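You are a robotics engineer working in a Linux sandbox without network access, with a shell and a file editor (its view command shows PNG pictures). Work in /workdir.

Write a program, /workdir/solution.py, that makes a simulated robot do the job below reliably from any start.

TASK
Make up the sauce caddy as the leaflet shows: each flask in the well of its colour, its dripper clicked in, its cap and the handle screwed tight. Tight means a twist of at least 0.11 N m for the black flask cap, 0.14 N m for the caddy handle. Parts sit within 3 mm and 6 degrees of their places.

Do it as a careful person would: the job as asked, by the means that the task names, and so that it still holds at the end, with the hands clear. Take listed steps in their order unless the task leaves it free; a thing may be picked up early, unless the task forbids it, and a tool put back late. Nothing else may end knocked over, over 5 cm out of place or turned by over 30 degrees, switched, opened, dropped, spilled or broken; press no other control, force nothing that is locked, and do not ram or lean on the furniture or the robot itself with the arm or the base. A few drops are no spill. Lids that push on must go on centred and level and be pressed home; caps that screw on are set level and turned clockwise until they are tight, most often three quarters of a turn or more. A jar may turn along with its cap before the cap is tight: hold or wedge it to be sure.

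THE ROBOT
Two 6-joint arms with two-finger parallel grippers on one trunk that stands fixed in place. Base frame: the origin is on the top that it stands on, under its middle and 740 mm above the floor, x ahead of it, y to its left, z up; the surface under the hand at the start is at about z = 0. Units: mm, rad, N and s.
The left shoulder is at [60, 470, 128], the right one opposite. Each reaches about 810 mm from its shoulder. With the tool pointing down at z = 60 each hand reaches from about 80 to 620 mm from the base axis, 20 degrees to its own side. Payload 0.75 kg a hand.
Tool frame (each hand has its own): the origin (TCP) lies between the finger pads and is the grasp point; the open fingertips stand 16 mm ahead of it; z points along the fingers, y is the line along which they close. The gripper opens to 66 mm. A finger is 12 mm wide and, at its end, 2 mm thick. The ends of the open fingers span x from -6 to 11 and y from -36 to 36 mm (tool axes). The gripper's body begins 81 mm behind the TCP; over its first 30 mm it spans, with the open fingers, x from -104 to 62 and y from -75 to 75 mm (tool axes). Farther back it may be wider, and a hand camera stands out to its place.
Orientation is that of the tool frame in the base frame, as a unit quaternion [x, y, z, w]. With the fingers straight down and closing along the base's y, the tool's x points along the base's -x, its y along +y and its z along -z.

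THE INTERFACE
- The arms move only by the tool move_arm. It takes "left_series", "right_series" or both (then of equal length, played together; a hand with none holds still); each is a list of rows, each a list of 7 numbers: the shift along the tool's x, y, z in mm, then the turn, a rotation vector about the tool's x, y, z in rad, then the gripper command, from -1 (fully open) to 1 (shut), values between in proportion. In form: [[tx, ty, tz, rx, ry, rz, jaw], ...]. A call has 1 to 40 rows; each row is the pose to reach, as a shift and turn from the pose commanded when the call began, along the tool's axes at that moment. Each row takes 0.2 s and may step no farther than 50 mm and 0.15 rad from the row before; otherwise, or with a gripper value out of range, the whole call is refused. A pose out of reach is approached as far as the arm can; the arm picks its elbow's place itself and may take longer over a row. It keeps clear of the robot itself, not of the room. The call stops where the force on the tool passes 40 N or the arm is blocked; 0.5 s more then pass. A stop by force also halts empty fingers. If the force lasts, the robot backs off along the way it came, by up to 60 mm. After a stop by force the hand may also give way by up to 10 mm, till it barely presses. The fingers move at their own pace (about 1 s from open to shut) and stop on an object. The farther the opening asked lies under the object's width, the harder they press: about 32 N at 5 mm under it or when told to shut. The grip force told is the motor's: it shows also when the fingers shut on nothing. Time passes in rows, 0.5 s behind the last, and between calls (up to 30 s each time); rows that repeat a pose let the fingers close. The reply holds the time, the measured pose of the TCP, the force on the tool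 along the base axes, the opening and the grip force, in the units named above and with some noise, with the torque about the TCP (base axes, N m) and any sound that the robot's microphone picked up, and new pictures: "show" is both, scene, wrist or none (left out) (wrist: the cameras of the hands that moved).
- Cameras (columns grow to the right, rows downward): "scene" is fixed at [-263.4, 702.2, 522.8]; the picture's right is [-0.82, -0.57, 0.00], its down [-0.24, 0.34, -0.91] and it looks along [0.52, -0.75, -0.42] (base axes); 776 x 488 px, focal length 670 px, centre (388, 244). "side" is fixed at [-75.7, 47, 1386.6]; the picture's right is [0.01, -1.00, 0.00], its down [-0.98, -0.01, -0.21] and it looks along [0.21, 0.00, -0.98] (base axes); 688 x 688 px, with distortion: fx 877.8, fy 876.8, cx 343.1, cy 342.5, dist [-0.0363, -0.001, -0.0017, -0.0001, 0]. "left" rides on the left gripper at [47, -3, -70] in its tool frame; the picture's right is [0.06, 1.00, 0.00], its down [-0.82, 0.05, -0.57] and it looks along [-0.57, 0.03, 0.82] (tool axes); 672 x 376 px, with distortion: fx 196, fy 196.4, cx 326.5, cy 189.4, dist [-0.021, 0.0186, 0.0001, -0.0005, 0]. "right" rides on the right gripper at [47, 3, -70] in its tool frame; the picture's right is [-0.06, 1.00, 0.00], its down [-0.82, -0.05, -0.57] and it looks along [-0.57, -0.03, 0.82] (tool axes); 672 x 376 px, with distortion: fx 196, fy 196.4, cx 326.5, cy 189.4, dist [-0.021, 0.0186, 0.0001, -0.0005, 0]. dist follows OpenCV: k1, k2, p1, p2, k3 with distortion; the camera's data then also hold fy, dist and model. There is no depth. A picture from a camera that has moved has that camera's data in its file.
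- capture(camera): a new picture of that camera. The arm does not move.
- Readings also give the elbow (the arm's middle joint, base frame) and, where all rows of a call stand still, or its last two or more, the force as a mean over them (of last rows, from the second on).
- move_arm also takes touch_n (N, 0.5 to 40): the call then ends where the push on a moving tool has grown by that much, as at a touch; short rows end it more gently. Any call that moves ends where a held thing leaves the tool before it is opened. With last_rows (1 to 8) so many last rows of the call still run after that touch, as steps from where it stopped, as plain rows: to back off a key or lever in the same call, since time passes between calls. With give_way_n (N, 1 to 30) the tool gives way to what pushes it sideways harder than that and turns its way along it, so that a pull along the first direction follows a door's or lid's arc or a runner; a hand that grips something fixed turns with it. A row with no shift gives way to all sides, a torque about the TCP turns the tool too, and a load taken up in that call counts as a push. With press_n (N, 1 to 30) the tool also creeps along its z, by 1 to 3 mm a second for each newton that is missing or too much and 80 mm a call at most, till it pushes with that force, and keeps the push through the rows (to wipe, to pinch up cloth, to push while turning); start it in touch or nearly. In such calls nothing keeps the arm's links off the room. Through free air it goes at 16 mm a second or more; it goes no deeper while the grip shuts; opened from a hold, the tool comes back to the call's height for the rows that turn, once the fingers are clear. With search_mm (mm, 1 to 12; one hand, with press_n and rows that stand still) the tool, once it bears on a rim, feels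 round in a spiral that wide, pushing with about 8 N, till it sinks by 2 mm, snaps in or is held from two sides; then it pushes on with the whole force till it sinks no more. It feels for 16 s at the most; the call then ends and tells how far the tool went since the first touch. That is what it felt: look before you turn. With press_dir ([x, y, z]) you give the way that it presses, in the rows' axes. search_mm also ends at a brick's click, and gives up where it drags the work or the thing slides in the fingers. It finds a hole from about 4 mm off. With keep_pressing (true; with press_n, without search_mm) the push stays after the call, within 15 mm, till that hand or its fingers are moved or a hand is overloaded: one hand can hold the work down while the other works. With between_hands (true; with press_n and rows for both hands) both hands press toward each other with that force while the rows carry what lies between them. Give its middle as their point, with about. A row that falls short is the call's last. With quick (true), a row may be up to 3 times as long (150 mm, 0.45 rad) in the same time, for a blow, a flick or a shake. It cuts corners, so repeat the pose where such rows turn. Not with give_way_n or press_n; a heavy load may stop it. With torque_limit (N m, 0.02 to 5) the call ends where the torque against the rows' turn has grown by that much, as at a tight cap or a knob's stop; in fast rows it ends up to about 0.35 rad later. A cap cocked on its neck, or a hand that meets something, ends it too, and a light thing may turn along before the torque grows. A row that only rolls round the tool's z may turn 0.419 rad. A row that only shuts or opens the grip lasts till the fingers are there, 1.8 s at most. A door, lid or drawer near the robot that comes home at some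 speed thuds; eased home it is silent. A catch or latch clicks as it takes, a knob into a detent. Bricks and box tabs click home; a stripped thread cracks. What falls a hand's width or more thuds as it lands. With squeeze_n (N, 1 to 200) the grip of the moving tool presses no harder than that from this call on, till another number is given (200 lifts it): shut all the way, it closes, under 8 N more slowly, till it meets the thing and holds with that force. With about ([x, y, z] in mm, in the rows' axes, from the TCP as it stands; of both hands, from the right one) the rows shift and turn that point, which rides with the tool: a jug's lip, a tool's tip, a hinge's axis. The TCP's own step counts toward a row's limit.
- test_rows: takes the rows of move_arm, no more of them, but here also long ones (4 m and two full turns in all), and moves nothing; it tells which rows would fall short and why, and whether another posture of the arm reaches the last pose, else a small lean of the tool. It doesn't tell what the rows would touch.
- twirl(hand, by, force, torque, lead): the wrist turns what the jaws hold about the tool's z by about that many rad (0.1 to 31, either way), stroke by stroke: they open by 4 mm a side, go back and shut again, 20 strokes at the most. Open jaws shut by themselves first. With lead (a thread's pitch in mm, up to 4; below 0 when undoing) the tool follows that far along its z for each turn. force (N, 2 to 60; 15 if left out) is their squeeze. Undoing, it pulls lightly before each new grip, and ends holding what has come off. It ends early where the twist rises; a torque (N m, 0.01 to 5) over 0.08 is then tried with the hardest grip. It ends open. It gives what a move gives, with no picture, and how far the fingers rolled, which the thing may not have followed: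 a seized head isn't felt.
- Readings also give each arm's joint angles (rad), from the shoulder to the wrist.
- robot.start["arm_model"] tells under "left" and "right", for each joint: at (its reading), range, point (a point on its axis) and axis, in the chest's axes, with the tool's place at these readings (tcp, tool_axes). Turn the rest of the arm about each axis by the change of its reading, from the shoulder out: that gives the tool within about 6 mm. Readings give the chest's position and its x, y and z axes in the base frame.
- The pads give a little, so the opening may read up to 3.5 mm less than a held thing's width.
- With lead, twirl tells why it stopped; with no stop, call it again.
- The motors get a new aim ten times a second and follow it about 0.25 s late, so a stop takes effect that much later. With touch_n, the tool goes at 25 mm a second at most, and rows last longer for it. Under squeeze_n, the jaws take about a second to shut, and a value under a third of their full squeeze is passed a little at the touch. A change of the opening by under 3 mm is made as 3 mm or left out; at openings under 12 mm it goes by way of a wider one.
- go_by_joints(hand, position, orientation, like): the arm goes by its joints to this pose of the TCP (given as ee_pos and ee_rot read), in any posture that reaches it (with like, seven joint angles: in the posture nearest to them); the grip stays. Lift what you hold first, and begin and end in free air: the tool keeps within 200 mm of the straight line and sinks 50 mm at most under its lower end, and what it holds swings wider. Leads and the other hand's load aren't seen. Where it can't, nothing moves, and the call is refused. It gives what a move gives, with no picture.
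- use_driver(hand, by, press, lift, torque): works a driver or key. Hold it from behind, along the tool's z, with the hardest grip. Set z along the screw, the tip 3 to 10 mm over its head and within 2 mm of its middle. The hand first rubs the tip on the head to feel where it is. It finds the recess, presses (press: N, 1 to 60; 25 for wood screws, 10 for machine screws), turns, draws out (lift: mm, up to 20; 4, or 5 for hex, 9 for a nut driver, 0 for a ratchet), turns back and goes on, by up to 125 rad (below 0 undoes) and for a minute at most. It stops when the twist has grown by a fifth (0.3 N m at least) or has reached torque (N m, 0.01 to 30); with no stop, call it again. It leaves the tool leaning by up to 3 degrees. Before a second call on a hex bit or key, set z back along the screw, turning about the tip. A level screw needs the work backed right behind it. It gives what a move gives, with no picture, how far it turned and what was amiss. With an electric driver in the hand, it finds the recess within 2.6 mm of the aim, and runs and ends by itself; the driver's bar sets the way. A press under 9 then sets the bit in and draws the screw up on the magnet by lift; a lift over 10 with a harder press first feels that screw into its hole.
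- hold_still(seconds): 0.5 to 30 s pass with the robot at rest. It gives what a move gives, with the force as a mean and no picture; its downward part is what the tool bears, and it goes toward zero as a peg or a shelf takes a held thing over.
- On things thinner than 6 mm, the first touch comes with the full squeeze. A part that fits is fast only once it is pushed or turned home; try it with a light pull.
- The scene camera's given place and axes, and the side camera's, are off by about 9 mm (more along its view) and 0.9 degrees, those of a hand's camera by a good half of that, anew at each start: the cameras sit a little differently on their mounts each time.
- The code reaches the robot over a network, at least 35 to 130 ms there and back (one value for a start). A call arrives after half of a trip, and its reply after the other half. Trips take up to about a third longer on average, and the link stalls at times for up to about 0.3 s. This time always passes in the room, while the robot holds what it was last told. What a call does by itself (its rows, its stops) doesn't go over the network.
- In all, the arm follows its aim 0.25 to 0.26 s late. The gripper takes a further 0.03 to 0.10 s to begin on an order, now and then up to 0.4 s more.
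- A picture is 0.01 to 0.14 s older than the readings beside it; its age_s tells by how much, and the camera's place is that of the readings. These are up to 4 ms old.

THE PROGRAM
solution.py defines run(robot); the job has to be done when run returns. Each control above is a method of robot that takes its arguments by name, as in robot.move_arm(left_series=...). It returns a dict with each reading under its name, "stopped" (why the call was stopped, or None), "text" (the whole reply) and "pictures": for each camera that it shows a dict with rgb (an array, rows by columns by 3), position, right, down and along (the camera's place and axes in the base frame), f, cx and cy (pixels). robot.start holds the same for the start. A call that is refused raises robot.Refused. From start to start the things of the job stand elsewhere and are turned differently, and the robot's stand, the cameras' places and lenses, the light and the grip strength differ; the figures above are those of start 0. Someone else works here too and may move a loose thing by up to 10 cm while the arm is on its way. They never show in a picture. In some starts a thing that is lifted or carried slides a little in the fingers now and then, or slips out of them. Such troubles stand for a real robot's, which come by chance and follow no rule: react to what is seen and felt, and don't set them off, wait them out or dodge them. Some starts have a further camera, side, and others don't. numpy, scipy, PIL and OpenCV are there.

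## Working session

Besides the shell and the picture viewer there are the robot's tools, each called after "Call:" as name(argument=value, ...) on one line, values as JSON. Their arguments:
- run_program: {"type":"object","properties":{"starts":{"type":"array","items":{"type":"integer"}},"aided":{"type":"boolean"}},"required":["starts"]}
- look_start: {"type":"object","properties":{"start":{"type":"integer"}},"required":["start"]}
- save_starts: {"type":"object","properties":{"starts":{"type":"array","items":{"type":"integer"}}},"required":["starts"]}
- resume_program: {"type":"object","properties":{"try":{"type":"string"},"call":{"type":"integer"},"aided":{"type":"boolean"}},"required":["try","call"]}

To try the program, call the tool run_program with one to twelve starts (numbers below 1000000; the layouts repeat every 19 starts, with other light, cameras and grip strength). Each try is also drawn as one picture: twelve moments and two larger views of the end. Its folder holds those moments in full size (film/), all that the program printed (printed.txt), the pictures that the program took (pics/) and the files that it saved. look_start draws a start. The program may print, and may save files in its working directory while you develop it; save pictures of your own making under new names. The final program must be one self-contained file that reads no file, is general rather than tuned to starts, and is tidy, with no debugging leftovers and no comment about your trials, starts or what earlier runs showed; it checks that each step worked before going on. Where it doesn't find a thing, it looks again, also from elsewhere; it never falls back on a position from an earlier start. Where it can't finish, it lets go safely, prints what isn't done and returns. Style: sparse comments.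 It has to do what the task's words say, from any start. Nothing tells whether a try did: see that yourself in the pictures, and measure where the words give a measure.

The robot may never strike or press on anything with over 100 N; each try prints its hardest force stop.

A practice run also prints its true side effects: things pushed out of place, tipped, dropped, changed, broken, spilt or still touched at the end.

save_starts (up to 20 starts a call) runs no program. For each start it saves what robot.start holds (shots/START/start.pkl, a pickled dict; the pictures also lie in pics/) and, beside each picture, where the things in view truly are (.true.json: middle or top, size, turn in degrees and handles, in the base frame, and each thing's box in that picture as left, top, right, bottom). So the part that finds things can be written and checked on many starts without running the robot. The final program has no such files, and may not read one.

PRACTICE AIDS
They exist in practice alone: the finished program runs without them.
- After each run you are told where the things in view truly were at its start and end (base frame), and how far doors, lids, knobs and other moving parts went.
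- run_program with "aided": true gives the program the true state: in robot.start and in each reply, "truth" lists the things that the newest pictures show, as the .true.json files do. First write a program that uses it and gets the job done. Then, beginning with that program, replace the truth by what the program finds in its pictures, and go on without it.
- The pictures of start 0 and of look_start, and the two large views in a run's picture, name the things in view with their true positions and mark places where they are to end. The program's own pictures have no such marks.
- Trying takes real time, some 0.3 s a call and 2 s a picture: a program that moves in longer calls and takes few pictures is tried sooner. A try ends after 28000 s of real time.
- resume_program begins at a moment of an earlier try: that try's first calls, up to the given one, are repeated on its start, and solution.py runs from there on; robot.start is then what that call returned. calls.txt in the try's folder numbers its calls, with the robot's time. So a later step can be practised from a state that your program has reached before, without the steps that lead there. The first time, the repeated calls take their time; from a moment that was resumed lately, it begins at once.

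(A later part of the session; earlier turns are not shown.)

```bash
cd /workdir && cat src/p5_find.py src/p1_models.py
```

```text
# ---------------------------------------------------------------- finding things

# Ranges of brightness, log(red / green) and log(green / blue), all relative to the table top.
HUES = {'dark': ((0, .5), (-.2, .16), (-.5, .1)), 'wood': ((0, .9), (.17, .6), (-.15, .4)),
        'red': ((0, 3), (.5, 9), (-1, .4)), 'yellow': ((.25, 3), (-.05, .4), (.42, 9)),
        'green': ((0, 3), (-9, -.18), (-.1, 9)), 'brown': ((0, .8), (.13, .55), (-.15, .45)),
        'beech': ((.4, 1.4), (.06, .24), (.1, .5)), 'white': ((.9, 3), (-.2, .04), (-.4, -.06)),
        'pale': ((.5, 3), (-.2, .1), (-.5, -.07)), 'black': ((0, .75), (-.3, .12), (-.7, .03))}
CELL = 3.
TABLE = np.stack(np.meshgrid(np.arange(-130, 740, CELL), np.arange(-570, 570, CELL), 0, indexing='ij'), -1)[:, :, 0]


def hue_map(shot, hue):
    image = shot.image(.7)
    logs = np.log(image + .03)
    features = image.mean(-1), logs[..., 0] - logs[..., 1], logs[..., 1] - logs[..., 2]
    return np.all([(f > low) & (f < high) for f, (low, high) in zip(features, HUES[hue])], 0).astype(np.float32)


def evidence(shots, hue, points):
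    """The share of the shots, near ones counting most, that show this hue at each point."""
    total, weight = 0, 0.15
    for shot in shots:
        seen = apply(shot.view(), points)
        trust = shot.shows(seen) * (350 / np.maximum(norm(seen, axis=-1), 250)) ** 3
        total, weight = total + trust * sample(hue_map(shot, hue), shot.pixels(seen)), weight + trust
    return (total / weight).astype(np.float32)


def patch(x, y, hx, hy, radius=0):
    return x, y, -1e3, 1e3, hx, hy, radius


class Sign:
    """How a thing shows from above at a height: (hue, patches, gap to a band round them without that hue)."""

    def __init__(self, height, parts, yaws=(0,), guesses=(0,), rest=np.eye(4), sigma=level(4, .05)):
        self.height, self.parts, self.rest, self.sigma = height, parts, rest, sigma
        self.yaws, self.guesses = np.radians(yaws), np.radians(guesses)

    def places(self, shots, allowed, count=5):
        """The likeliest places, each as a list of guesses at its turn."""
        span = np.arange(-100, 101) * CELL
        offsets = np.stack(np.meshgrid(span, span, 0, indexing='ij'), -1)[:, :, 0]
        scores = np.zeros((len(self.yaws), *TABLE.shape[:2]), np.float32)
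        for hue, patches, gap in self.parts:
            seen = evidence(shots, hue, TABLE + self.height * Z)
            for score, yaw in zip(scores, self.yaws):
                away = distance(patches, offsets @ spin(2, yaw))
                inside, band = away <= 0, (away > gap) & (away < 1.5 * gap + 6)
                score += cv2.filter2D(seen, -1, inside / inside.sum() - band / band.sum()) / len(self.parts)
        best = scores.max(0) * allowed
        for _ in range(count):
            at = np.unravel_index(best.argmax(), best.shape)
            if best[at] > 0.12:
                yaw = self.yaws[scores[:, at[0], at[1]].argmax()]
                yield [pose(TABLE[at], spin(2, yaw + guess)) @ self.rest for guess in self.guesses]
                best[norm(TABLE - TABLE[at], axis=-1) < 25] = 0


SIGNS = {
    'leaflet': [Sign(0, [('white', [patch(0, 6, 210, 6)], 3)], range(-135, -44, 2),
                     rest=pose(R=spin(0, -.47)), sigma=level(1, .01))],
    'caddy': [Sign(35, [('wood', [patch(0, 0, 75, 75, 75)], 30)], guesses=range(0, 90, 15), sigma=level(12, .1))],
    'holder': [Sign(26, [('beech', [patch(0, 0, 104, 18)], 10), ('white', [patch(*s[:2, 3], 7, 7, 7) for s in SOCKETS], 8)],
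                    range(0, 360, 4))],
    'cap': [Sign(16, [('dark', [patch(0, 0, 9, 9, 9)], 16)], sigma=level(4, 0))],
    'handle': [Sign(11, [('wood', [patch(73, 0, 10, 10, 10)], 10), ('yellow', [patch(-14, 0, 70, 3)], 6)],
                    range(0, 360, 3), rest=LYING[HANDLE], sigma=level(3, .03, .004, .3))],
    **{hue + ' flask': [Sign(78, [(hue, [patch(0, 0, 15, 15, 15)], 20)], guesses=(0, 30, 60), sigma=level(4, .2)),
                        Sign(30, [(hue, [patch(0, 0, 42, 18)], 8)], range(0, 180, 5), (0, 180), LYING[FLASK], level(6, .1))]
       for hue in WELLS},
}
# Small parts may come to rest anyhow: their hue, their radius and the turns from which to fit them.
TUMBLING = {CAP: ('black', 11, [np.eye(4), *turns(10) @ tipped(90), *turns(8) @ tipped(55), *turns(8) @ tipped(125), tipped(180)]),
            DRIPPER: ('pale', 6, [np.eye(4), *turns(9) @ tipped(115), *turns(8) @ tipped(65), *turns(10) @ tipped(90)])}


def mouth_fits(cap, shots):
    """Whether the end of a cap at this place that faces the cameras is pitch black just if it is the mouth."""
    votes = 0
    for shot in shots:
        place = shot.view() @ cap
        facing = unit(inv(place)[:3, 3] - CAP.middle)[2]
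        end = sample(shot.image(1), shot.pixels(apply(place, 2 * CAP.middle * (facing > 0)))).mean()
        votes += facing ** 3 * np.sign(end - .12)
    return votes > 0


class Finder(Cell):
    """Finds things by their colours, and makes sure of them by their edges."""

    def fit(self, thing, shots, most):
        """Measures a thing in the shots that show it best; returns the share of its edges found in them."""
        def shown(shot):
            view = shot.view()
            blockers = [(view @ other.place(), other.model) for other in self.known(thing)]
            return len(Edges(shot, thing.model, view @ thing.place(), blockers).u)

        counts = np.array([shown(shot) for shot in shots])
        best = [k for k in np.argsort(-counts)[:most] if counts[k] > max(12, counts.max() / 4)]
        shares = [self.measure(shots[k], [thing]) for k in best]
        for arm in self.arms:
            arm.read(arm.reply)
        return counts[best] @ shares / (counts[best].sum() + 10)

    def detect(self, thing, shots):
        """Looks all over the table for a thing, apart from where others are known to stand."""
        allowed = self.clearance(TABLE + 10 * Z, thing) > 0
        before = self.belief.save()
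        best, after = SEEN, None
        for sign, guesses in ((sign, guesses) for sign in SIGNS[thing.name] for guesses in sign.places(shots, allowed)):
            for place in guesses:
                thing.put(place, sign.sigma)
                share = self.fit(thing, shots, 5) if thing.model.outlines else 1
                self.say_find(thing, place, share)
                if share > best:
                    best, after = share, self.belief.save()
                self.belief.load(before)
            if best > 0.62:
                break
        if after:
            self.belief.load(after)
            if thing is self.caddy:
                self.read_labels(shots)
        return after is not None

    def say_find(self, thing, place, share):
        pass

    def read_labels(self, shots):
        """Turns the caddy by the quarter turns that put its coloured labels right."""
        quarters = pose(R=spin(2, np.arange(4) * np.pi / 2))
        votes = sum(evidence(shots, hue, apply(self.caddy.place() @ quarters, [(x + d, np.sign(y) * 67, CADDY_TOP)
                                                                              for d in (-8, 0, 8)])).mean(1)
                    for hue, (x, y) in WELLS.items() if hue != 'brown')
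        self.caddy.put(self.caddy.place() @ quarters[votes.argmax()], level(1.5, .01))

    def inspect(self, spot):
        """Close shots of a spot from several sides."""
        for height in (60, 110, 170):
            tools = pose(spot) @ turns(4) @ pose((-35, 0, height), downward(0))
            costs = {arm: self.station(arm, tools, 20, OPEN, ()) for arm in self.free_arms()}
            arm = min(costs, key=lambda arm: np.minimum(costs[arm], 50).sum())
            tools, shots = tools[costs[arm] < np.inf], []
            if len(tools) > 1:
                arm.grip(OPEN)
                for tool in tools[np.argsort(arm.solve(tools)[:, 5])]:
                    self.travel(arm, tool)
                    shots.append(arm.shoot())
                return shots

    def blobs(self, thing, shots, near, reach):
        """The likeliest middles of a small part that lies on the table or on something low."""
        hue, radius, _ = TUMBLING[thing.model]
        offsets = np.moveaxis(np.mgrid[-reach:reach:4, -reach:reach:4, -19:66:4], 0, -1)
        points = offsets + near * (1, 1, 0)
        seen = evidence(shots, hue, points) ** 2
        score = ndimage.gaussian_filter(seen, radius / 6) - ndimage.gaussian_filter(seen, radius / 2)
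        score /= 1 + (norm(offsets, axis=-1) / 400) ** 2
        points, score = points[score > .08], score[score > .08]
        below = points - 1.6 * radius * Z
        free = (self.clearance(points, thing) > 1) & (np.minimum(below[:, 2], self.clearance(below, thing)) < 0)
        spots = []
        while free.any() and len(spots) < 4:
            apart = norm(points - points[(score * free).argmax()], axis=1)
            spots.append(np.average(points, 0, score * (apart < 1.5 * radius)))
            free &= apart > 3.5 * radius
        return spots

    def converge(self, thing, place, shots):
        """Fits a small part from a rough guess, changing no belief; returns its share of edges and its place."""
        before = self.belief.save()
        thing.put(place, level(2, .2, .05, 2))
        share = self.fit(thing, shots, 4)
        if share > .4:
            thing.loosen(level(.4, .04, .04, .4))
            self.fit(thing, shots, 4)
            share = self.fit(thing, shots, 4)
        place = thing.local
        self.belief.load(before)
        free = self.clearance(apply(place, thing.model.middle), thing) > 1
        self.say_find(thing, place, share)
        return share * free * (thing.model is not CAP or mouth_fits(place, shots)), place

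    def search(self, thing, shots, near):
        """Finds a small part, however it lies, by going close to what may be it."""
        for spot in self.blobs(thing, shots, near, 320):
            close = self.inspect(spot)
            for middle in self.blobs(thing, close, spot, 28)[:2] if close else ():
                guesses = pose(middle) @ TUMBLING[thing.model][2] @ pose(-thing.model.middle)
                share, place = max((self.converge(thing, guess, close) for guess in guesses), key=lambda fit: fit[0])
                if share > 0.68:
                    thing.put(place, level(1.5, .05, .03, .7))
                    return True
        return False

    def survey(self):
        shots = []
        for arm in self.arms:
            views = self.sweep(arm, SURVEYS[0])
            arm.table_colour = np.median(np.vstack([shot.rgb[shot.free > 5][::50] for shot in views]), 0)
            self.fit_fingers(arm, views)
            shots += views
        if self.study(shots):
            self.find_again()
        for dripper, socket in zip(self.drippers, SOCKETS):
            dripper.put(socket, level(.3, .001), self.holder)

    def study(self, shots):
        """Checks or finds all that stands on the table, and the part that is sought; returns what is missing.

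        The caddy comes first, since the sight of it straightens out both arms.
        """
        if self.leaflet.local is None:
            if self.detect(self.caddy, shots):
                self.fit(self.caddy, shots, len(shots))
            self.detect(self.leaflet, shots)
        lost = [thing for thing in self.things if thing.model.outlines and not thing.parent
                and (thing.name in SIGNS if thing.local is None else self.fit(thing, shots, 4) < SEEN)]
        if self.sought not in (None, self.caddy) and self.sought.root() not in lost:
            lost.append(self.sought)
        old = {thing: (thing.parent, thing.local, thing.place()) for thing in lost}
        for thing in lost:
            thing.parent = thing.local = None
        small = [thing for thing in lost if thing.model in TUMBLING and old[thing][2] is not None]
        missing = [thing for thing in lost if thing not in small and not self.detect(thing, shots)]
        for thing in missing:
            thing.parent, thing.local, _ = old[thing]
        missing += [thing for thing in small if not self.search(thing, shots, old[thing][2][:3, 3])]
        for thing in missing:
            thing.parent, thing.local, _ = old[thing]
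        if self.sought and not any(self.sought.rides_on(thing) for thing in missing):
            self.sought = None
        return missing

    def find_again(self):
        """Looks the table over afresh, and also from elsewhere while something is still sought."""
        shots = []
        for views in SURVEYS[::-1]:
            shots += [shot for arm in self.free_arms() for shot in self.sweep(arm, views)]
            unknown = [thing for thing in self.study(shots) if thing.local is None]
            if not unknown and not self.sought:
                return
        thing, self.sought = self.sought or unknown[0], None
        raise Trouble('the %s cannot be found' % thing.name)


# ---------------------------------------------------------------- shapes of the parts

# How an edge looks: weights on (outside - inside) of R, G, B; its kind; its scatter in px.
# A step shows against anything, a silhouette only against other things, and a thin line has two sides.
STEP, SILHOUETTE, THIN = range(3)
DARK, WOOD, HOLE = (.33, .34, .33, STEP, .3), (0, .5, .5, STEP, .3), (1, 0, 0, STEP, .3)
WHITE, GLASS, LINE = (0, 0, -1, STEP, .3), (0, 0, -.9, STEP, .7), (0, 0, 1, THIN, .3)
TINTED, WARM, PALE = (0, 0, 1, STEP, .7), (-1.2, 0, 1.6, STEP, .5), (0, .6, -1.5, SILHOUETTE, .6)
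BRASS, RUDDY, BLACK = (0, -1, 1.6, STEP, .6), (-2, 1.5, .8, STEP, .5), (1.2, .5, -.7, SILHOUETTE, .3)
FINE = 0.5


def segment(a, b, trim=0.):
    a, b = np.array(a, float), np.array(b, float)
    along = unit(b - a)
    return a + np.arange(trim + FINE / 2, norm(b - a) - trim, FINE)[:, None] * along, along


def perimeter(hx, hy, radius):
    """Points round a rounded rectangle, with their outward normals."""
    points, normals = [], []
    for k in range(4):
        a, b = ((hx, hy), (hy, hx))[k % 2]
        run = np.arange(radius - b + FINE / 2, b - radius, FINE)
        count = int(radius * np.pi / 2 / FINE)
        angle = np.r_[0 * run, (np.arange(count) + .5) * np.pi / 2 / max(count, 1)]
        n = spin(2, angle)[..., 0]
        p = np.c_[0 * angle + a - radius, np.r_[run, np.full(count, b - radius)], 0 * angle] + radius * n
        points.append(p @ spin(2, k * np.pi / 2).T)
        normals.append(n @ spin(2, k * np.pi / 2).T)
    return np.vstack(points), np.vstack(normals)


def strokes(points, along, out, look):
    return np.hstack([np.broadcast_to(part, (len(points), np.shape(part)[-1])) for part in (points, along, out, look)])


def disc(radius, bottom, top):
    return 0, 0, bottom, top, radius, radius, radius


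class Model:
    """Solids for hiding and clearance; outlines and flat marks for tracking."""

    def __init__(self, solids, outlines=(), marks=(), lines=(), spacing=2.5):
        self.solids, self.lines, self.spacing = solids, [np.zeros((0, 14)), *lines], spacing
        self.outlines = [(solid, *perimeter(*solid[4:]), look) for solid, look in outlines]
        self.marks = []
        for place, size, look in marks:
            p, n = perimeter(*size)
            R = place[:3, :3]
            self.marks.append((place, strokes(apply(place, p), np.cross(Z, n) @ R.T, n @ R.T, look)))
        corners = np.array([(x + s * hx, y + s * hy, z) for x, y, low, high, hx, hy, _ in solids
                            for s, z in ((-1, low), (1, high))] or [(0, 0, 0)])
        self.middle = (corners.min(0) + corners.max(0)) / 2
        self.size = norm(corners.max(0) - self.middle)

    def edges(self, eye):
        """Rows of point, tangent, outward direction and look, as seen from the eye."""
        found = self.lines + [mark for place, mark in self.marks
                              if unit(eye - place[:3, 3]) @ place[:3, 2] > 0.1]
        for (x, y, bottom, top, *_), p, n, look in self.outlines:
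            p = p + (x, y, 0)
            facing = ((eye - p) * n).sum(1) > 0
            for z, up in ((bottom, -1), (top, 1)):
                rim = facing != (up * (eye[2] - z) > 0)
                found.append(strokes(p[rim] + z * Z, np.cross(Z, n[rim]), n[rim] + up * Z, look))
            for i in np.flatnonzero(facing != np.roll(facing, 1)):
                corner = (p[i] + p[i - 1]) / 2
                found.append(strokes(*segment(corner + bottom * Z, corner + top * Z), n[i] + n[i - 1], look))
        return np.vstack(found)


def finger_model(opening):
    lines = []
    for side in (-1, 1):
        y = side * (opening / 2 - 0.13)
        lines += [strokes(*segment((9.38, y + side * 1.415, 16), (17.4, y + side * 16.6, -22), 3), X + Z, DARK),
                  strokes(*segment((-0.56, y, 16), (9.38, y, 16), 1.5), -side * Y, DARK),
                  strokes(*segment((-0.56, y, 16), (-15.14, y + side * 3.5, -30), 3), -side * Y, DARK)]
    return Model([], lines=lines)


WELLS = {'red': (-37, 37), 'yellow': (37, 37), 'green': (-37, -37), 'brown': (37, -37)}
CADDY_TOP, WELL_FLOOR = 40., 8.
FLASK_TOP, CAP_REST, CAP_SEAT, HANDLE_REST, HANDLE_SEAT = 124., 118., 111., 33.5, 28.5
SOCKETS = [pose((x, 0, 30)) for x in (-84, -42, 0, 42)]

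CADDY = Model(
    [(0, 0, 0, CADDY_TOP, 74, 74, 0)], [((0, 0, 0, CADDY_TOP, 74, 74, 0), WOOD)],
    [(pose((x, y, CADDY_TOP)), (21.8, 21.8, 0), HOLE) for x, y in WELLS.values()]
    + [(pose((x, np.sign(y) * 66.9, CADDY_TOP + .2)), (15.8, 4.9, 0), LINE) for x, y in WELLS.values()]
    + [(pose((0, 0, CADDY_TOP)), (4.3, 4.3, 4.3), HOLE)])
FLASK = Model(
    [(0, 0, 0, 90, 21, 21, 7), disc(17, 0, 96), disc(10.6, 0, FLASK_TOP)],
    [((0, 0, 2, 89, 20.6, 20.6, 7), TINTED), (disc(10.8, 101, FLASK_TOP), GLASS)],
    [(pose(R=spin(2, k * np.pi / 2)) @ pose((21, 0, 57), spin(1, np.pi / 2)), (13.5, 13, 0), WHITE) for k in range(4)])
HOLDER = Model(
    [(0, 0, 0, 5, 104.5, 28, 0), (0, 0, 0, 30, 104.5, 17, 0)],
    [((0, 0, 0, 5, 104.5, 28, 0), WARM), ((0, 0, 5, 30, 104.5, 17, 0), WARM)],
    [(pose((84, 0, 30)), (5, 5, 5), HOLE)])
SPOUT = [disc(6.7, -7.6, 0), disc(6, 0, 11.5), disc(4.3, 10, 14), disc(2.4, 12, 16)]
FLANGE = [(disc(10.5, 0.8, 2), GLASS)]
NOZZLE = [(pose((0, 0, 16)), (2.4, 2.4, 2.4), WHITE), (pose((0, 0, 16)), (1.1, 1.1, 1.1), HOLE)]
DRIPPER = Model([disc(10.5, 0, 2), *SPOUT], FLANGE, NOZZLE, spacing=1.2)
LOOSE_DRIPPER = Model(DRIPPER.solids, FLANGE + [(part, PALE) for part in SPOUT], NOZZLE, spacing=1.2)
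SHELL = [disc(14.5, 0, 29.5), disc(13.3, 3, 32.6)]
CAP = Model(SHELL, [(part, BLACK) for part in SHELL])
KNOB = [disc(14.9, 153, 165), disc(13.2, 149, 169.5), disc(10.4, 146, 173)]
HANDLE = Model([disc(4, 0, 10), disc(5, 10, 146), *KNOB],
               [(disc(3.9, 0, 10), BRASS), (disc(4.9, 10, 146), BRASS), *((part, RUDDY) for part in KNOB)])
LYING = {model: pose(Z * height) @ tipped(tilt) @ pose(-Z * along) for model, height, tilt, along in
         ((HANDLE, 10, 86, 86.5), (FLASK, 21, 90, 45), (CAP, 14.3, 88, 16), (DRIPPER, 11.2, 63, 4))}
LEAFLET = Model([(0, 60, 0, 298, 215, 60, 0)])
OTHER_HAND = Model([(4, 0, -40, 16, 20, 54, 0), (0, 0, -81, -40, 32, 75, 0), (-21, 0, -260, -70, 83, 75, 0)])
```

```bash
cd /workdir && cat src/p0_base.py src/p2_vision.py; cat exp/full.py exp/fumble.py st.py
```

```text
"""Makes up the sauce caddy: flasks, drippers, caps and handle, in the leaflet's order.

The hand cameras track edge models of the parts. One Kalman filter holds the places of the
parts together with the errors of both arms, so every look also calibrates the arm.
"""
import copy

import cv2
import numpy as np
from numpy.linalg import inv, norm
from scipy import ndimage
from scipy.optimize import linear_sum_assignment
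from scipy.spatial.transform import Rotation

X, Y, Z = np.eye(3)


class Trouble(Exception):
    """A step did not work; it may be tried again."""


# ---------------------------------------------------------------- geometry

def rot(vector):
    return Rotation.from_rotvec(vector).as_matrix()


def rotvec(R):
    return Rotation.from_matrix(R).as_rotvec()


def spin(axis, angle):
    angle = np.asarray(angle, float)
    i, j = (axis + 1) % 3, (axis + 2) % 3
    R = np.zeros(angle.shape + (3, 3))
    R[..., axis, axis] = 1
    R[..., i, i] = R[..., j, j] = np.cos(angle)
    R[..., j, i], R[..., i, j] = np.sin(angle), -np.sin(angle)
    return R


def pose(p=(0, 0, 0), R=np.eye(3)):
    p = np.asarray(p, float)
    T = np.zeros(np.broadcast_shapes(p.shape[:-1], R.shape[:-2]) + (4, 4))
    T[..., :3, :3], T[..., :3, 3], T[..., 3, 3] = R, p, 1
    return T


def apply(T, points):
    points = np.asarray(points, float)
    if points.ndim == 1:
        return T[..., :3, :3] @ points + T[..., :3, 3]
    return points @ T[..., :3, :3].swapaxes(-1, -2) + T[..., None, :3, 3]


def turns(count):
    return pose(R=spin(2, np.arange(count) * 2 * np.pi / count))


def tipped(degrees):
    return pose(R=spin(1, np.radians(degrees)))


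def nudge(step):
    return pose(step[:3], rot(step[3:]))


def twists(T):
    """Turns a small shift and turn in the frame T into a twist about the base origin."""
    R = T[:3, :3]
    return np.block([[R, np.cross(T[:3, 3], R.T).T], [0 * R, R]])


def unit(v):
    return v / (norm(v, axis=-1, keepdims=True) + 1e-12)


def wrap(angle, period=2 * np.pi):
    return (angle + period / 2) % period - period / 2


def heading(T):
    return np.arctan2(T[1, 0], T[0, 0])


def lean(T):
    return np.arccos(np.clip(T[..., 2, 2], -1, 1))


def downward(yaw, tilt=0.):
    """Tool pointing down with its camera looking toward yaw; tilt swings the fingers that way."""
    return spin(2, yaw) @ spin(1, np.pi - np.asarray(tilt))


def distance(solids, points):
    """Signed distance to upright rounded blocks, each (x, y, bottom, top, half x, half y, radius)."""
    best = np.full(points.shape[:-1], np.inf)
    for x, y, bottom, top, hx, hy, radius in solids:
        a, b = abs(points[..., 0] - x) - hx + radius, abs(points[..., 1] - y) - hy + radius
        side = np.hypot(np.maximum(a, 0), np.maximum(b, 0)) + np.minimum(np.maximum(a, b), 0) - radius
        end = np.maximum(bottom - points[..., 2], points[..., 2] - top)
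        best = np.minimum(best, np.hypot(np.maximum(side, 0), np.maximum(end, 0))
                          + np.minimum(np.maximum(side, end), 0))
    return best


# ---------------------------------------------------------------- arm kinematics, from the shoulder

UPPER, BEND, FORE, HAND = 305.85, 0.19595, 300., 199.8
LEAST_FOLD = 0.25
LOW = np.array([-2.6, -1.7, 0.3, -2.9, 0.2, -2.95])
HIGH = np.array([2.6, 1.15, 2.95, 2.9, 2.12, 2.95])


def forward(q, stretch=(0, 0)):
    """Tool pose, joint axes and a point on each axis."""
    waist = spin(2, q[..., 0])
    elbow = (waist @ spin(1, q[..., 1] + BEND))[..., 2] * (UPPER + stretch[0])
    fore = waist @ spin(1, q[..., 1] + q[..., 2])
    wrist = elbow + fore[..., 2] * (FORE + stretch[1])
    rolled = fore @ spin(2, q[..., 3])
    R = rolled @ spin(1, q[..., 4]) @ spin(2, q[..., 5])
    axes = [waist[..., 2], waist[..., 1], waist[..., 1], fore[..., 2], rolled[..., 1], R[..., 2]]
    points = [0 * elbow, 0 * elbow, elbow, wrist, wrist, wrist]
    return pose(wrist + R[..., 2] * HAND, R), np.stack(axes, -2), np.stack(points, -2)


def inverse(T, stretch=(0, 0), least_fold=0.):
    upper, fore = UPPER + stretch[0], FORE + stretch[1]
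    x, y, z = np.moveaxis(T[..., :3, 3] - T[..., :3, 2] * HAND, -1, 0)
    out = np.hypot(x, y)
    fold = np.arccos(np.clip((out ** 2 + z ** 2 - upper ** 2 - fore ** 2) / (2 * upper * fore), -1, np.cos(least_fold)))
    waist = np.arctan2(y, x)
    shoulder = np.arctan2(out, z) - np.arctan2(fore * np.sin(fold), upper + fore * np.cos(fold)) - BEND
    M = (spin(2, waist) @ spin(1, shoulder + fold + BEND)).swapaxes(-1, -2) @ T[..., :3, :3]
    return np.stack([waist, shoulder, fold + BEND, np.arctan2(M[..., 1, 2], M[..., 0, 2]), lean(M),
                     np.arctan2(M[..., 2, 1], -M[..., 2, 0])], -1)


def gravity(q, load=0.):
    """Torque of the arm's weight at each joint, N m."""
    T, axes, points = forward(q)
    elbow, wrist = points[..., 2, :], points[..., 3, :]
    masses = [(0.79, 0.7 * elbow, 1), (0.73, 0.37 * elbow + 0.63 * wrist, 2),
              (0.8, apply(T, (-8, 0, -95)), 5), (load, T[..., :3, 3], 5)]
    return sum(9.81e-3 * mass * (np.cross(Z, at[..., None, :] - points) * axes).sum(-1) * (np.arange(6) <= last)
               for mass, at, last in masses)


# ---------------------------------------------------------------- seeing

def sample(image, pixels):
    flat = pixels.reshape(-1, 2).astype(np.float32)
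    padded = np.vstack([flat, np.zeros((1024 - len(flat) % 1024, 2), np.float32)]).reshape(-1, 1024, 2)
    values = cv2.remap(image, padded, None, cv2.INTER_LINEAR, borderMode=cv2.BORDER_REPLICATE)
    return values.reshape(-1, *image.shape[2:])[:len(flat)].reshape(pixels.shape[:-1] + image.shape[2:])


class Shot:
    """A hand camera's picture, scaled so that the table top is about (1, 1, 1)."""

    def __init__(self, arm, picture):
        self.arm, self.rgb, self.opening = arm, picture['rgb'], arm.opening
        self.focal = np.array([picture['f'], picture.get('fy', picture['f'])])
        self.centre = np.array([picture['cx'], picture['cy']])
        self.lens = picture.get('dist', np.zeros(5))
        self.q = inverse(inv(arm.stand) @ camera_pose(picture) @ inv(arm.mount))
        self.blurs = {}
        self.cover()

    def image(self, blur=0):
        if blur not in self.blurs:
            image = (self.rgb / self.arm.table_colour).astype(np.float32)
            self.blurs[blur] = cv2.GaussianBlur(image, (0, 0), blur) if blur else image
        return self.blurs[blur]

    def view(self):
        return inv(self.arm.place(self.q) @ self.arm.eye())

    def pixels(self, points):
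        depth = np.maximum(points[..., 2], 1e-3)
        x, y = np.clip(points[..., 0] / depth, -4, 4), np.clip(points[..., 1] / depth, -4, 4)
        k1, k2, p1, p2, k3 = self.lens
        r = x * x + y * y
        gain = 1 + r * (k1 + r * (k2 + r * k3))
        return np.stack([x * gain + 2 * p1 * x * y + p2 * (r + 2 * x * x),
                         y * gain + p1 * (r + 2 * y * y) + 2 * p2 * x * y], -1) * self.focal + self.centre

    def cover(self):
        """Masks the picture's border and the fingers."""
        mask = np.zeros(self.rgb.shape[:2], np.uint8)
        for side in (-1, 1):
            y = side * self.opening / 2
            corners = [(-15.14, y + side * 3.5, -30), (-0.56, y, 16), (9.38, y, 16), (9.38, y + side * 1.4, 16),
                       (17.4, y + side * 16.6, -22)]
            u = self.pixels(apply(inv(self.arm.eye()), corners))
            below = u[0] + 3 * (u[0] - u[1])
            outline = np.vstack([below, u, u[-1] + (side * 700, -25), below + (side * 900, 0)])
            cv2.fillPoly(mask, [np.round(outline).astype(np.int32)], 1)
        mask[[0, -1]] = mask[:, [0, -1]] = 1
        self.free = cv2.distanceTransform(1 - mask, cv2.DIST_L2, 3)

    def shows(self, points, margin=3):
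        return (points[..., 2] > 15) & (sample(self.free, self.pixels(points)) > margin)


def camera_pose(picture):
    axes = np.array([picture['right'], picture['down'], picture['along']], float).T
    return pose(picture['position'], Rotation.from_matrix(axes).as_matrix())


def hidden(points, blockers, depth=0.):
    """Which points, in camera axes, lie behind one of the (pose, model) blockers."""
    rays, lengths = unit(points), norm(points, axis=1)
    result = np.zeros(len(points), bool)
    for place, model in blockers:
        middle = apply(place, model.middle)
        near = (norm(np.cross(rays, middle), axis=1) < model.size) & (lengths > rays @ middle - model.size) & ~result
        if near.any():
            far = np.minimum(lengths[near], rays[near] @ middle + model.size)
            along = np.maximum(far[:, None] - np.r_[1.5, 3, np.arange(5, 2 * model.size, min(model.size / 18, 4))], 0)
            inside = distance(model.solids, apply(inv(place), rays[near, None] * along[..., None])) < -depth
            result[near] = inside.any(1)
    return result


class Edges:
    """The edge points of a model that a shot should show when the model is at this place."""

    def __init__(self, shot, model, place, blockers):
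        rows = model.edges(inv(place)[:3, 3])
        u = shot.pixels(apply(place, rows[:, :3]))
        along = shot.pixels(apply(place, rows[:, :3] + FINE * rows[:, 3:6])) - u
        walked = np.cumsum(np.minimum(norm(along, axis=1), model.spacing)) // model.spacing
        keep = np.diff(walked, prepend=0) > 0
        seen = apply(place, rows[keep, :3])
        shown = shot.shows(seen) if model.solids else (u[keep] > 3).all(1)
        shown[shown] = ~hidden(seen[shown], blockers)
        shown[shown] = ~hidden(seen[shown], [(place, model)], 0.7)
        outer = shown & (rows[keep, 12] == SILHOUETTE)
        shown[outer] = ~hidden(seen[outer] + unit(seen[outer]) * model.size, [(place, model)], 0.1)
        keep[keep] = shown
        rows, self.u, self.along = rows[keep], u[keep], unit(along[keep])
        self.points, self.weights, self.thin = rows[:, :3], rows[:, 9:12], rows[:, 12] == THIN
        motion = np.stack([shot.pixels(apply(place, self.points + .01 * d)) - self.u for d in (X, Y, Z)], 1) / .01
        normal = self.along[:, ::-1] * (-1, 1)
        self.normal = normal * np.sign(np.einsum('ni,nij,nj->n', rows[:, 6:9], motion, normal))[:, None]
        slope = np.einsum('nij,nj->ni', motion, self.normal)
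        self.jacobian = np.hstack([slope, np.cross(self.points, slope)])
        self.scatter = rows[:, 13] * np.hypot(1, 0.5 * norm(slope, axis=1))

    def contrast(self, shot, places, scale):
        """How well the picture fits each of many nearby places, at a coarse scale."""
        pick = np.flatnonzero(~self.thin)
        pick = pick[::1 + len(pick) // 70]
        u, image, reach = shot.pixels(apply(places, self.points[pick])), shot.image(scale / 2), scale * self.normal[pick]
        step = ((sample(image, u + reach) - sample(image, u - reach)) * self.weights[pick]).sum(-1)
        return np.tanh(step / 0.3).mean(-1)

    def search(self, shot, reach):
        """Offset in pixels to the best edge along each normal, whether there is one, and whether all is dark there."""
        s = np.arange(-reach - 2.5, reach + 2.6, .5)
        line = self.u[:, None] + self.normal[:, None] * s[:, None]
        profile = sum(sample(shot.image(), line + self.along[:, None] * a) for a in (-1, 0, 1)) / 3
        f = (profile * self.weights[:, None]).sum(-1)
        response = np.where(self.thin[:, None], f[:, 4:-4] - (f[:, :-8] + f[:, 8:]) / 2,
                            (f[:, 6:-2] + f[:, 5:-3] - f[:, 3:-5] - f[:, 2:-6]) / 2)
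        a, b, c, s = response[:, :-2], response[:, 1:-1], response[:, 2:], s[5:-5]
        strength = np.where((b >= a) & (b >= c) & (b > 0.03), np.sqrt(abs(b)), 0) * np.exp(-.5 * (s / reach) ** 2)
        best = np.arange(len(f)), strength.argmax(1)
        a, b, c = a[best], b[best], c[best]
        offset = s[best[1]] + np.clip(.25 * (a - c) / np.minimum(a - 2 * b + c, -1e-6), -.5, .5)
        return offset, strength[best] > 0, profile.mean(-1).max(1) < .45


class Match:
    """Fits a model to a shot, from a place in camera axes with the given covariance."""

    def __init__(self, shot, model, place, covariance, blockers):
        self.step, self.share, self.count, self.surprise = np.zeros(6), 0., 0, 0.
        edges = Edges(shot, model, place, blockers)
        if len(edges.u) < 10:
            return
        covariance = covariance + np.diag([.15] * 3 + [.001] * 3) ** 2
        spread = np.sqrt(((edges.jacobian @ covariance) * edges.jacobian).sum(1).mean())
        if spread > 1.2 and not edges.thin.all():
            self.step = self.roam(shot, edges, place, covariance, spread)
        for reach in (5, 3, 2, 2) if spread > 0.7 else (3, 2):
            edges = Edges(shot, model, place @ nudge(self.step), blockers)
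            self.count = len(edges.u)
            if self.count < 10:
                return
            offset, found, murky = edges.search(shot, reach)
            fits = self.solve(edges, offset, found, covariance, reach)
        self.share = fits.sum() / np.where(murky & ~fits, .3, 1).sum()
        self.surprise = self.step @ np.linalg.solve(covariance, self.step)

    @staticmethod
    def roam(shot, edges, place, covariance, spread):
        random, root = np.random.default_rng(0), np.linalg.cholesky(covariance)
        best, width = np.zeros((1, 6)), 1.5
        while True:
            count = int(np.clip(300 * spread * width, 400, 3000))
            draws = np.vstack([best, best[random.integers(len(best), size=count)] + width * random.normal(size=(count, 6))])
            steps = draws @ root.T
            scale = float(np.clip(round(spread * width / 4), 2, 6))
            score = edges.contrast(shot, place @ pose(steps[:, :3], rot(steps[:, 3:])), scale)
            best = draws[np.argsort(0.003 * (draws ** 2).sum(1) - score)[:12]]
            width *= 0.35
            if spread * width < 0.8:
                return root @ best[0]

    def solve(self, edges, offset, found, covariance, reach):
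        # A common inward or outward bias of each kind of edge is estimated along and dropped.
        _, kind = np.unique(edges.weights @ (1, 3, 7) + edges.thin, return_inverse=True)
        J = np.hstack([edges.jacobian, np.eye(kind.max() + 1)[kind]])
        prior = np.diag(np.r_[np.ones(6), np.bincount(kind) / np.bincount(kind, edges.scatter)]) ** 2
        prior[:6, :6] = inv(covariance)
        target, residual = offset + edges.jacobian @ self.step, offset
        noise = edges.scatter ** 2 * max(1, len(J) / 40)
        for limit in np.geomspace(2. * reach, .4 * reach, 6):
            weight = found * np.clip(1 - (residual / np.maximum(limit, 3.3 * edges.scatter)) ** 2, 0, 1) ** 2 / noise
            normal = J.T @ (J * weight[:, None]) + prior
            solution = np.linalg.solve(normal, J.T @ (weight * target))
            residual = target - J @ solution
        self.step, total = solution[:6], inv(inv(normal)[:6, :6])
        self.information, self.pull = total - prior[:6, :6], total @ self.step
        return found & (abs(residual) < np.minimum(2.3 * edges.scatter, 1.3))


class Belief:
    """The joint covariance of all arms and things."""

    def __init__(self):
        self.P, self.members = np.zeros((0, 0)), []

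    def enrol(self, member, sigma):
        member.slot = slice(len(self.P), len(self.P) + len(sigma))
        self.P = np.pad(self.P, (0, len(sigma)))
        self.P[member.slot, member.slot] = np.diag(sigma) ** 2
        self.members.append(member)

    def save(self):
        return self.P.copy(), [dict(vars(member)) for member in self.members]

    def load(self, saved):
        self.P = saved[0].copy()
        for member, values in zip(self.members, saved[1]):
            vars(member).update(values)

    def fade(self, slot, keep, covariance):
        self.P[slot] *= keep
        self.P[:, slot] *= keep
        self.P[slot, slot] += covariance

    def fuse(self, H, information, pull):
        floor = np.diag([.08] * 3 + [.0008] * 3) ** 2
        gain = self.P @ H.T @ inv(np.eye(6) + information @ (H @ self.P @ H.T + floor))
        change = gain @ pull
        self.P -= gain @ information @ H @ self.P
        self.P = (self.P + self.P.T) / 2
        for member in self.members:
            member.correct(change[member.slot])


def level(shift, turn, tip=0.0005, rise=0.05):
    return np.array([shift, shift, rise, tip, tip, turn])


class Thing:
    """A part, placed on the table (no parent), in a hand or on another part."""

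    def __init__(self, belief, name, model):
        self.belief, self.name, self.model = belief, name, model
        self.parent, self.local, self.share = None, None, 0.
        belief.enrol(self, np.zeros(6))

    def put(self, local, sigma, parent=None):
        self.parent, self.local = parent, local
        self.belief.fade(self.slot, 0, 0)
        self.loosen(sigma)

    def held(self):
        return isinstance(self.parent, Arm)

    def covariance(self, sigma):
        """A held thing turns about the grasp point, any other about its own origin."""
        axes = inv(twists(self.local if self.held() else pose(R=self.local[:3, :3])))
        return axes @ np.diag(sigma) ** 2 @ axes.T

    def loosen(self, sigma):
        """Allows for a move of about sigma, in the parent's axes."""
        self.belief.fade(self.slot, 1, self.covariance(sigma))

    def hand_to(self, parent):
        """Lets the thing ride on another parent, keeping all that is known of its place."""
        place, P = self.place(), self.belief.P
        rows = inv(twists(place)) @ (self.jacobian() - (parent.jacobian() if parent else 0))
        P[self.slot] = rows @ P
        P[:, self.slot] = P @ rows.T
        self.parent, self.local = parent, inv(parent.place()) @ place if parent else place

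    def correct(self, change):
        if self.local is not None:
            self.local = self.local @ nudge(change)

    def place(self):
        return self.parent.place() @ self.local if self.parent else self.local

    def jacobian(self):
        J = self.parent.jacobian() if self.parent else np.zeros((6, len(self.belief.P)))
        J[:, self.slot] = twists(self.place())
        return J

    def root(self):
        return self.parent.root() if isinstance(self.parent, Thing) else self

    def rides_on(self, other):
        return self is other or self.parent is other or isinstance(self.parent, Thing) and self.parent.rides_on(other)


import pickle, time, sys, traceback, os
np.set_printoptions(precision=2,suppress=True,linewidth=200)
class Logged:
    def __init__(s,robot):
        s.r=robot;s.start=robot.start;s.Refused=robot.Refused;s.n=0;s.t=0;s.f=open('log.pk','wb');s.put('start',{},robot.start);s.truth=[]
    def put(s,*e): pickle.dump(e,s.f);s.f.flush()
    def __getattr__(s,name):
        def call(**k):
            o=getattr(s.r,name)(**k);s.n+=1;s.t=o.get('t',s.t);s.put(name,k,o);s.truth=o.get('truth') or s.truth
            extra=[l for l in o['text'].split('\n') if 'sound' in l.lower() or 'heard' in l.lower()]
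            if o.get('stopped') or extra: s.c.say('!!',o.get('stopped'),*extra)
            return o
        return call
class Dev(Job):
    def __init__(s,robot):
        s.out=open('say.txt','w');robot.c=s;Arm.log=staticmethod(lambda *w:s.say('       ',*w));super().__init__(robot)
    def say(s,*w): print('%d %.0fs'%(s.robot.n,s.robot.t),*[round(x,3) if isinstance(x,float) else x for x in w],file=s.out,flush=True)
    def say_find(s,t,p,sh): s.say('   find',t.name,p[:2,3].round(),round(sh,2))
    def note(s,group,best,a):
        g=[t for t in group if t.match.count>=10]
        if g: s.say('      look %.2f%s'%(best,'' if a is None else ' SLACK %.1f'%a[0]),' | '.join('%s n%d %.2f su%.0f %s'%(t.name[:6],t.match.count,t.match.share,t.match.surprise,np.round(t.match.step[:3],1)) for t in g))
    def attempt(s,step,*a):
        try: step(*a);ok=True;s.say('OK',step.__name__)
        except (Trouble,s.robot.Refused) as e:
            s.say('TROUBLE',step.__name__,e,'<',' '.join('%s:%d'%(f.name,f.lineno) for f in traceback.extract_tb(sys.exc_info()[2])[1:]));print(s.robot.n,e);ok=False
            s.troubles=getattr(s,'troubles',0)+1
            if s.troubles>MAX_TROUBLES: raise SystemExit
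        s.dump();return ok
    def dump(c):
        ids=c.arms+c.things;n=c.things[-1].slot.stop
        d=dict(P=c.belief.P[:n,:n],sought=c.sought and ids.index(c.sought),done=[ids.index(t) for t in c.done],
           arms=[{k:getattr(a,k) for k in ('error','table_colour','jaw','load','slack','q_seen','mount','aimed','doubt','gripped','q','opening','reply','parked')} for a in c.arms],
           things=[(t.parent and ids.index(t.parent),t.local) for t in c.things])
        os.makedirs('ck',exist_ok=True);pickle.dump(d,open('ck/%d.ck'%c.robot.n,'wb'))
    def restore(c,path):
        d=pickle.load(open(path,'rb'));ids=c.arms+c.things
        c.belief.P=d['P'];c.sought=d.get('sought') and ids[d['sought']];c.done={ids[k] for k in d['done']}
        for a,v in zip(c.arms,d['arms']): a.__dict__.update({k:x for k,x in v.items() if x is not None})
        for t,(p,l) in zip(c.things,d['things']): t.parent=None if p is None else ids[p];t.local=l
        for a in c.free_arms(): a.gripped=0.
        c.survey=lambda:None
MAX_TROUBLES=8
RESUME=None
def run(robot):
    t0=time.process_time();r=Logged(robot)
    if RESUME: r.start=pickle.load(open('/workdir/shots/0/start.pkl','rb'))
    c=Dev(r)
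    if RESUME: c.restore('/workdir/runs/%s/ck/%d.ck'%RESUME)
    try: print('missing',c.work())
    except SystemExit: print('gave up')
    except Exception: traceback.print_exc(file=sys.stdout);traceback.print_exc(file=c.out)
    print('cpu %.0f calls %d'%(time.process_time()-t0,r.n))
MAX_TROUBLES=16
def _take(c,arm,thing,grip):
    Job.take(c,arm,thing,grip)
    if not hasattr(c,'rng'):
        c.rng=np.random.default_rng(int(abs(c.caddy.local[0,3])));c.todo={m:c.rng.integers(4) if m is not HANDLE else c.rng.integers(2)*9 for m in WAYS}
    c.todo[thing.model]-=1
    if c.todo[thing.model]==-1:
        h=c.rng.choice([30,70,110]) if thing.model is not FLASK else 25;arm.rise(h);g=arm.gripped
        arm.grip(g+8);c.robot.hold_still(seconds=2);arm.grip(0);arm.gripped=g;c.say('FUMBLE',thing.name,h);arm.rise(3)
Dev.take=_take
"""per-run summary"""
import sys,re,glob
for r in sorted(sum([glob.glob('runs/'+a+'*') for a in sys.argv[1:]],[])):
    L=open(r+'/say.txt').read().split('\n');o=[];last=None;tw=[];t=None
    for l in L:
        w=l.split()
        if len(w)<3: continue
        if w[2]=='mate': m=re.search(r'(\w+) (\d+) \[',l);last=m.group(1)[0]+m.group(2)
        if w[2]=='sunk': o.append(last+('' if float(w[3])>2 else '?'))
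        if w[2]=='stroke': t=w[3]+':'+w[4]
        if w[2]=='screwed': tw.append(t)
    print(r[5:],' '.join(o),'|',' '.join(tw))
    for l in L:
        if 'TROUBLE' in l or ('!!' in l and 'snap' not in l and 'torque grew' not in l): print('     ',l[:170])
```

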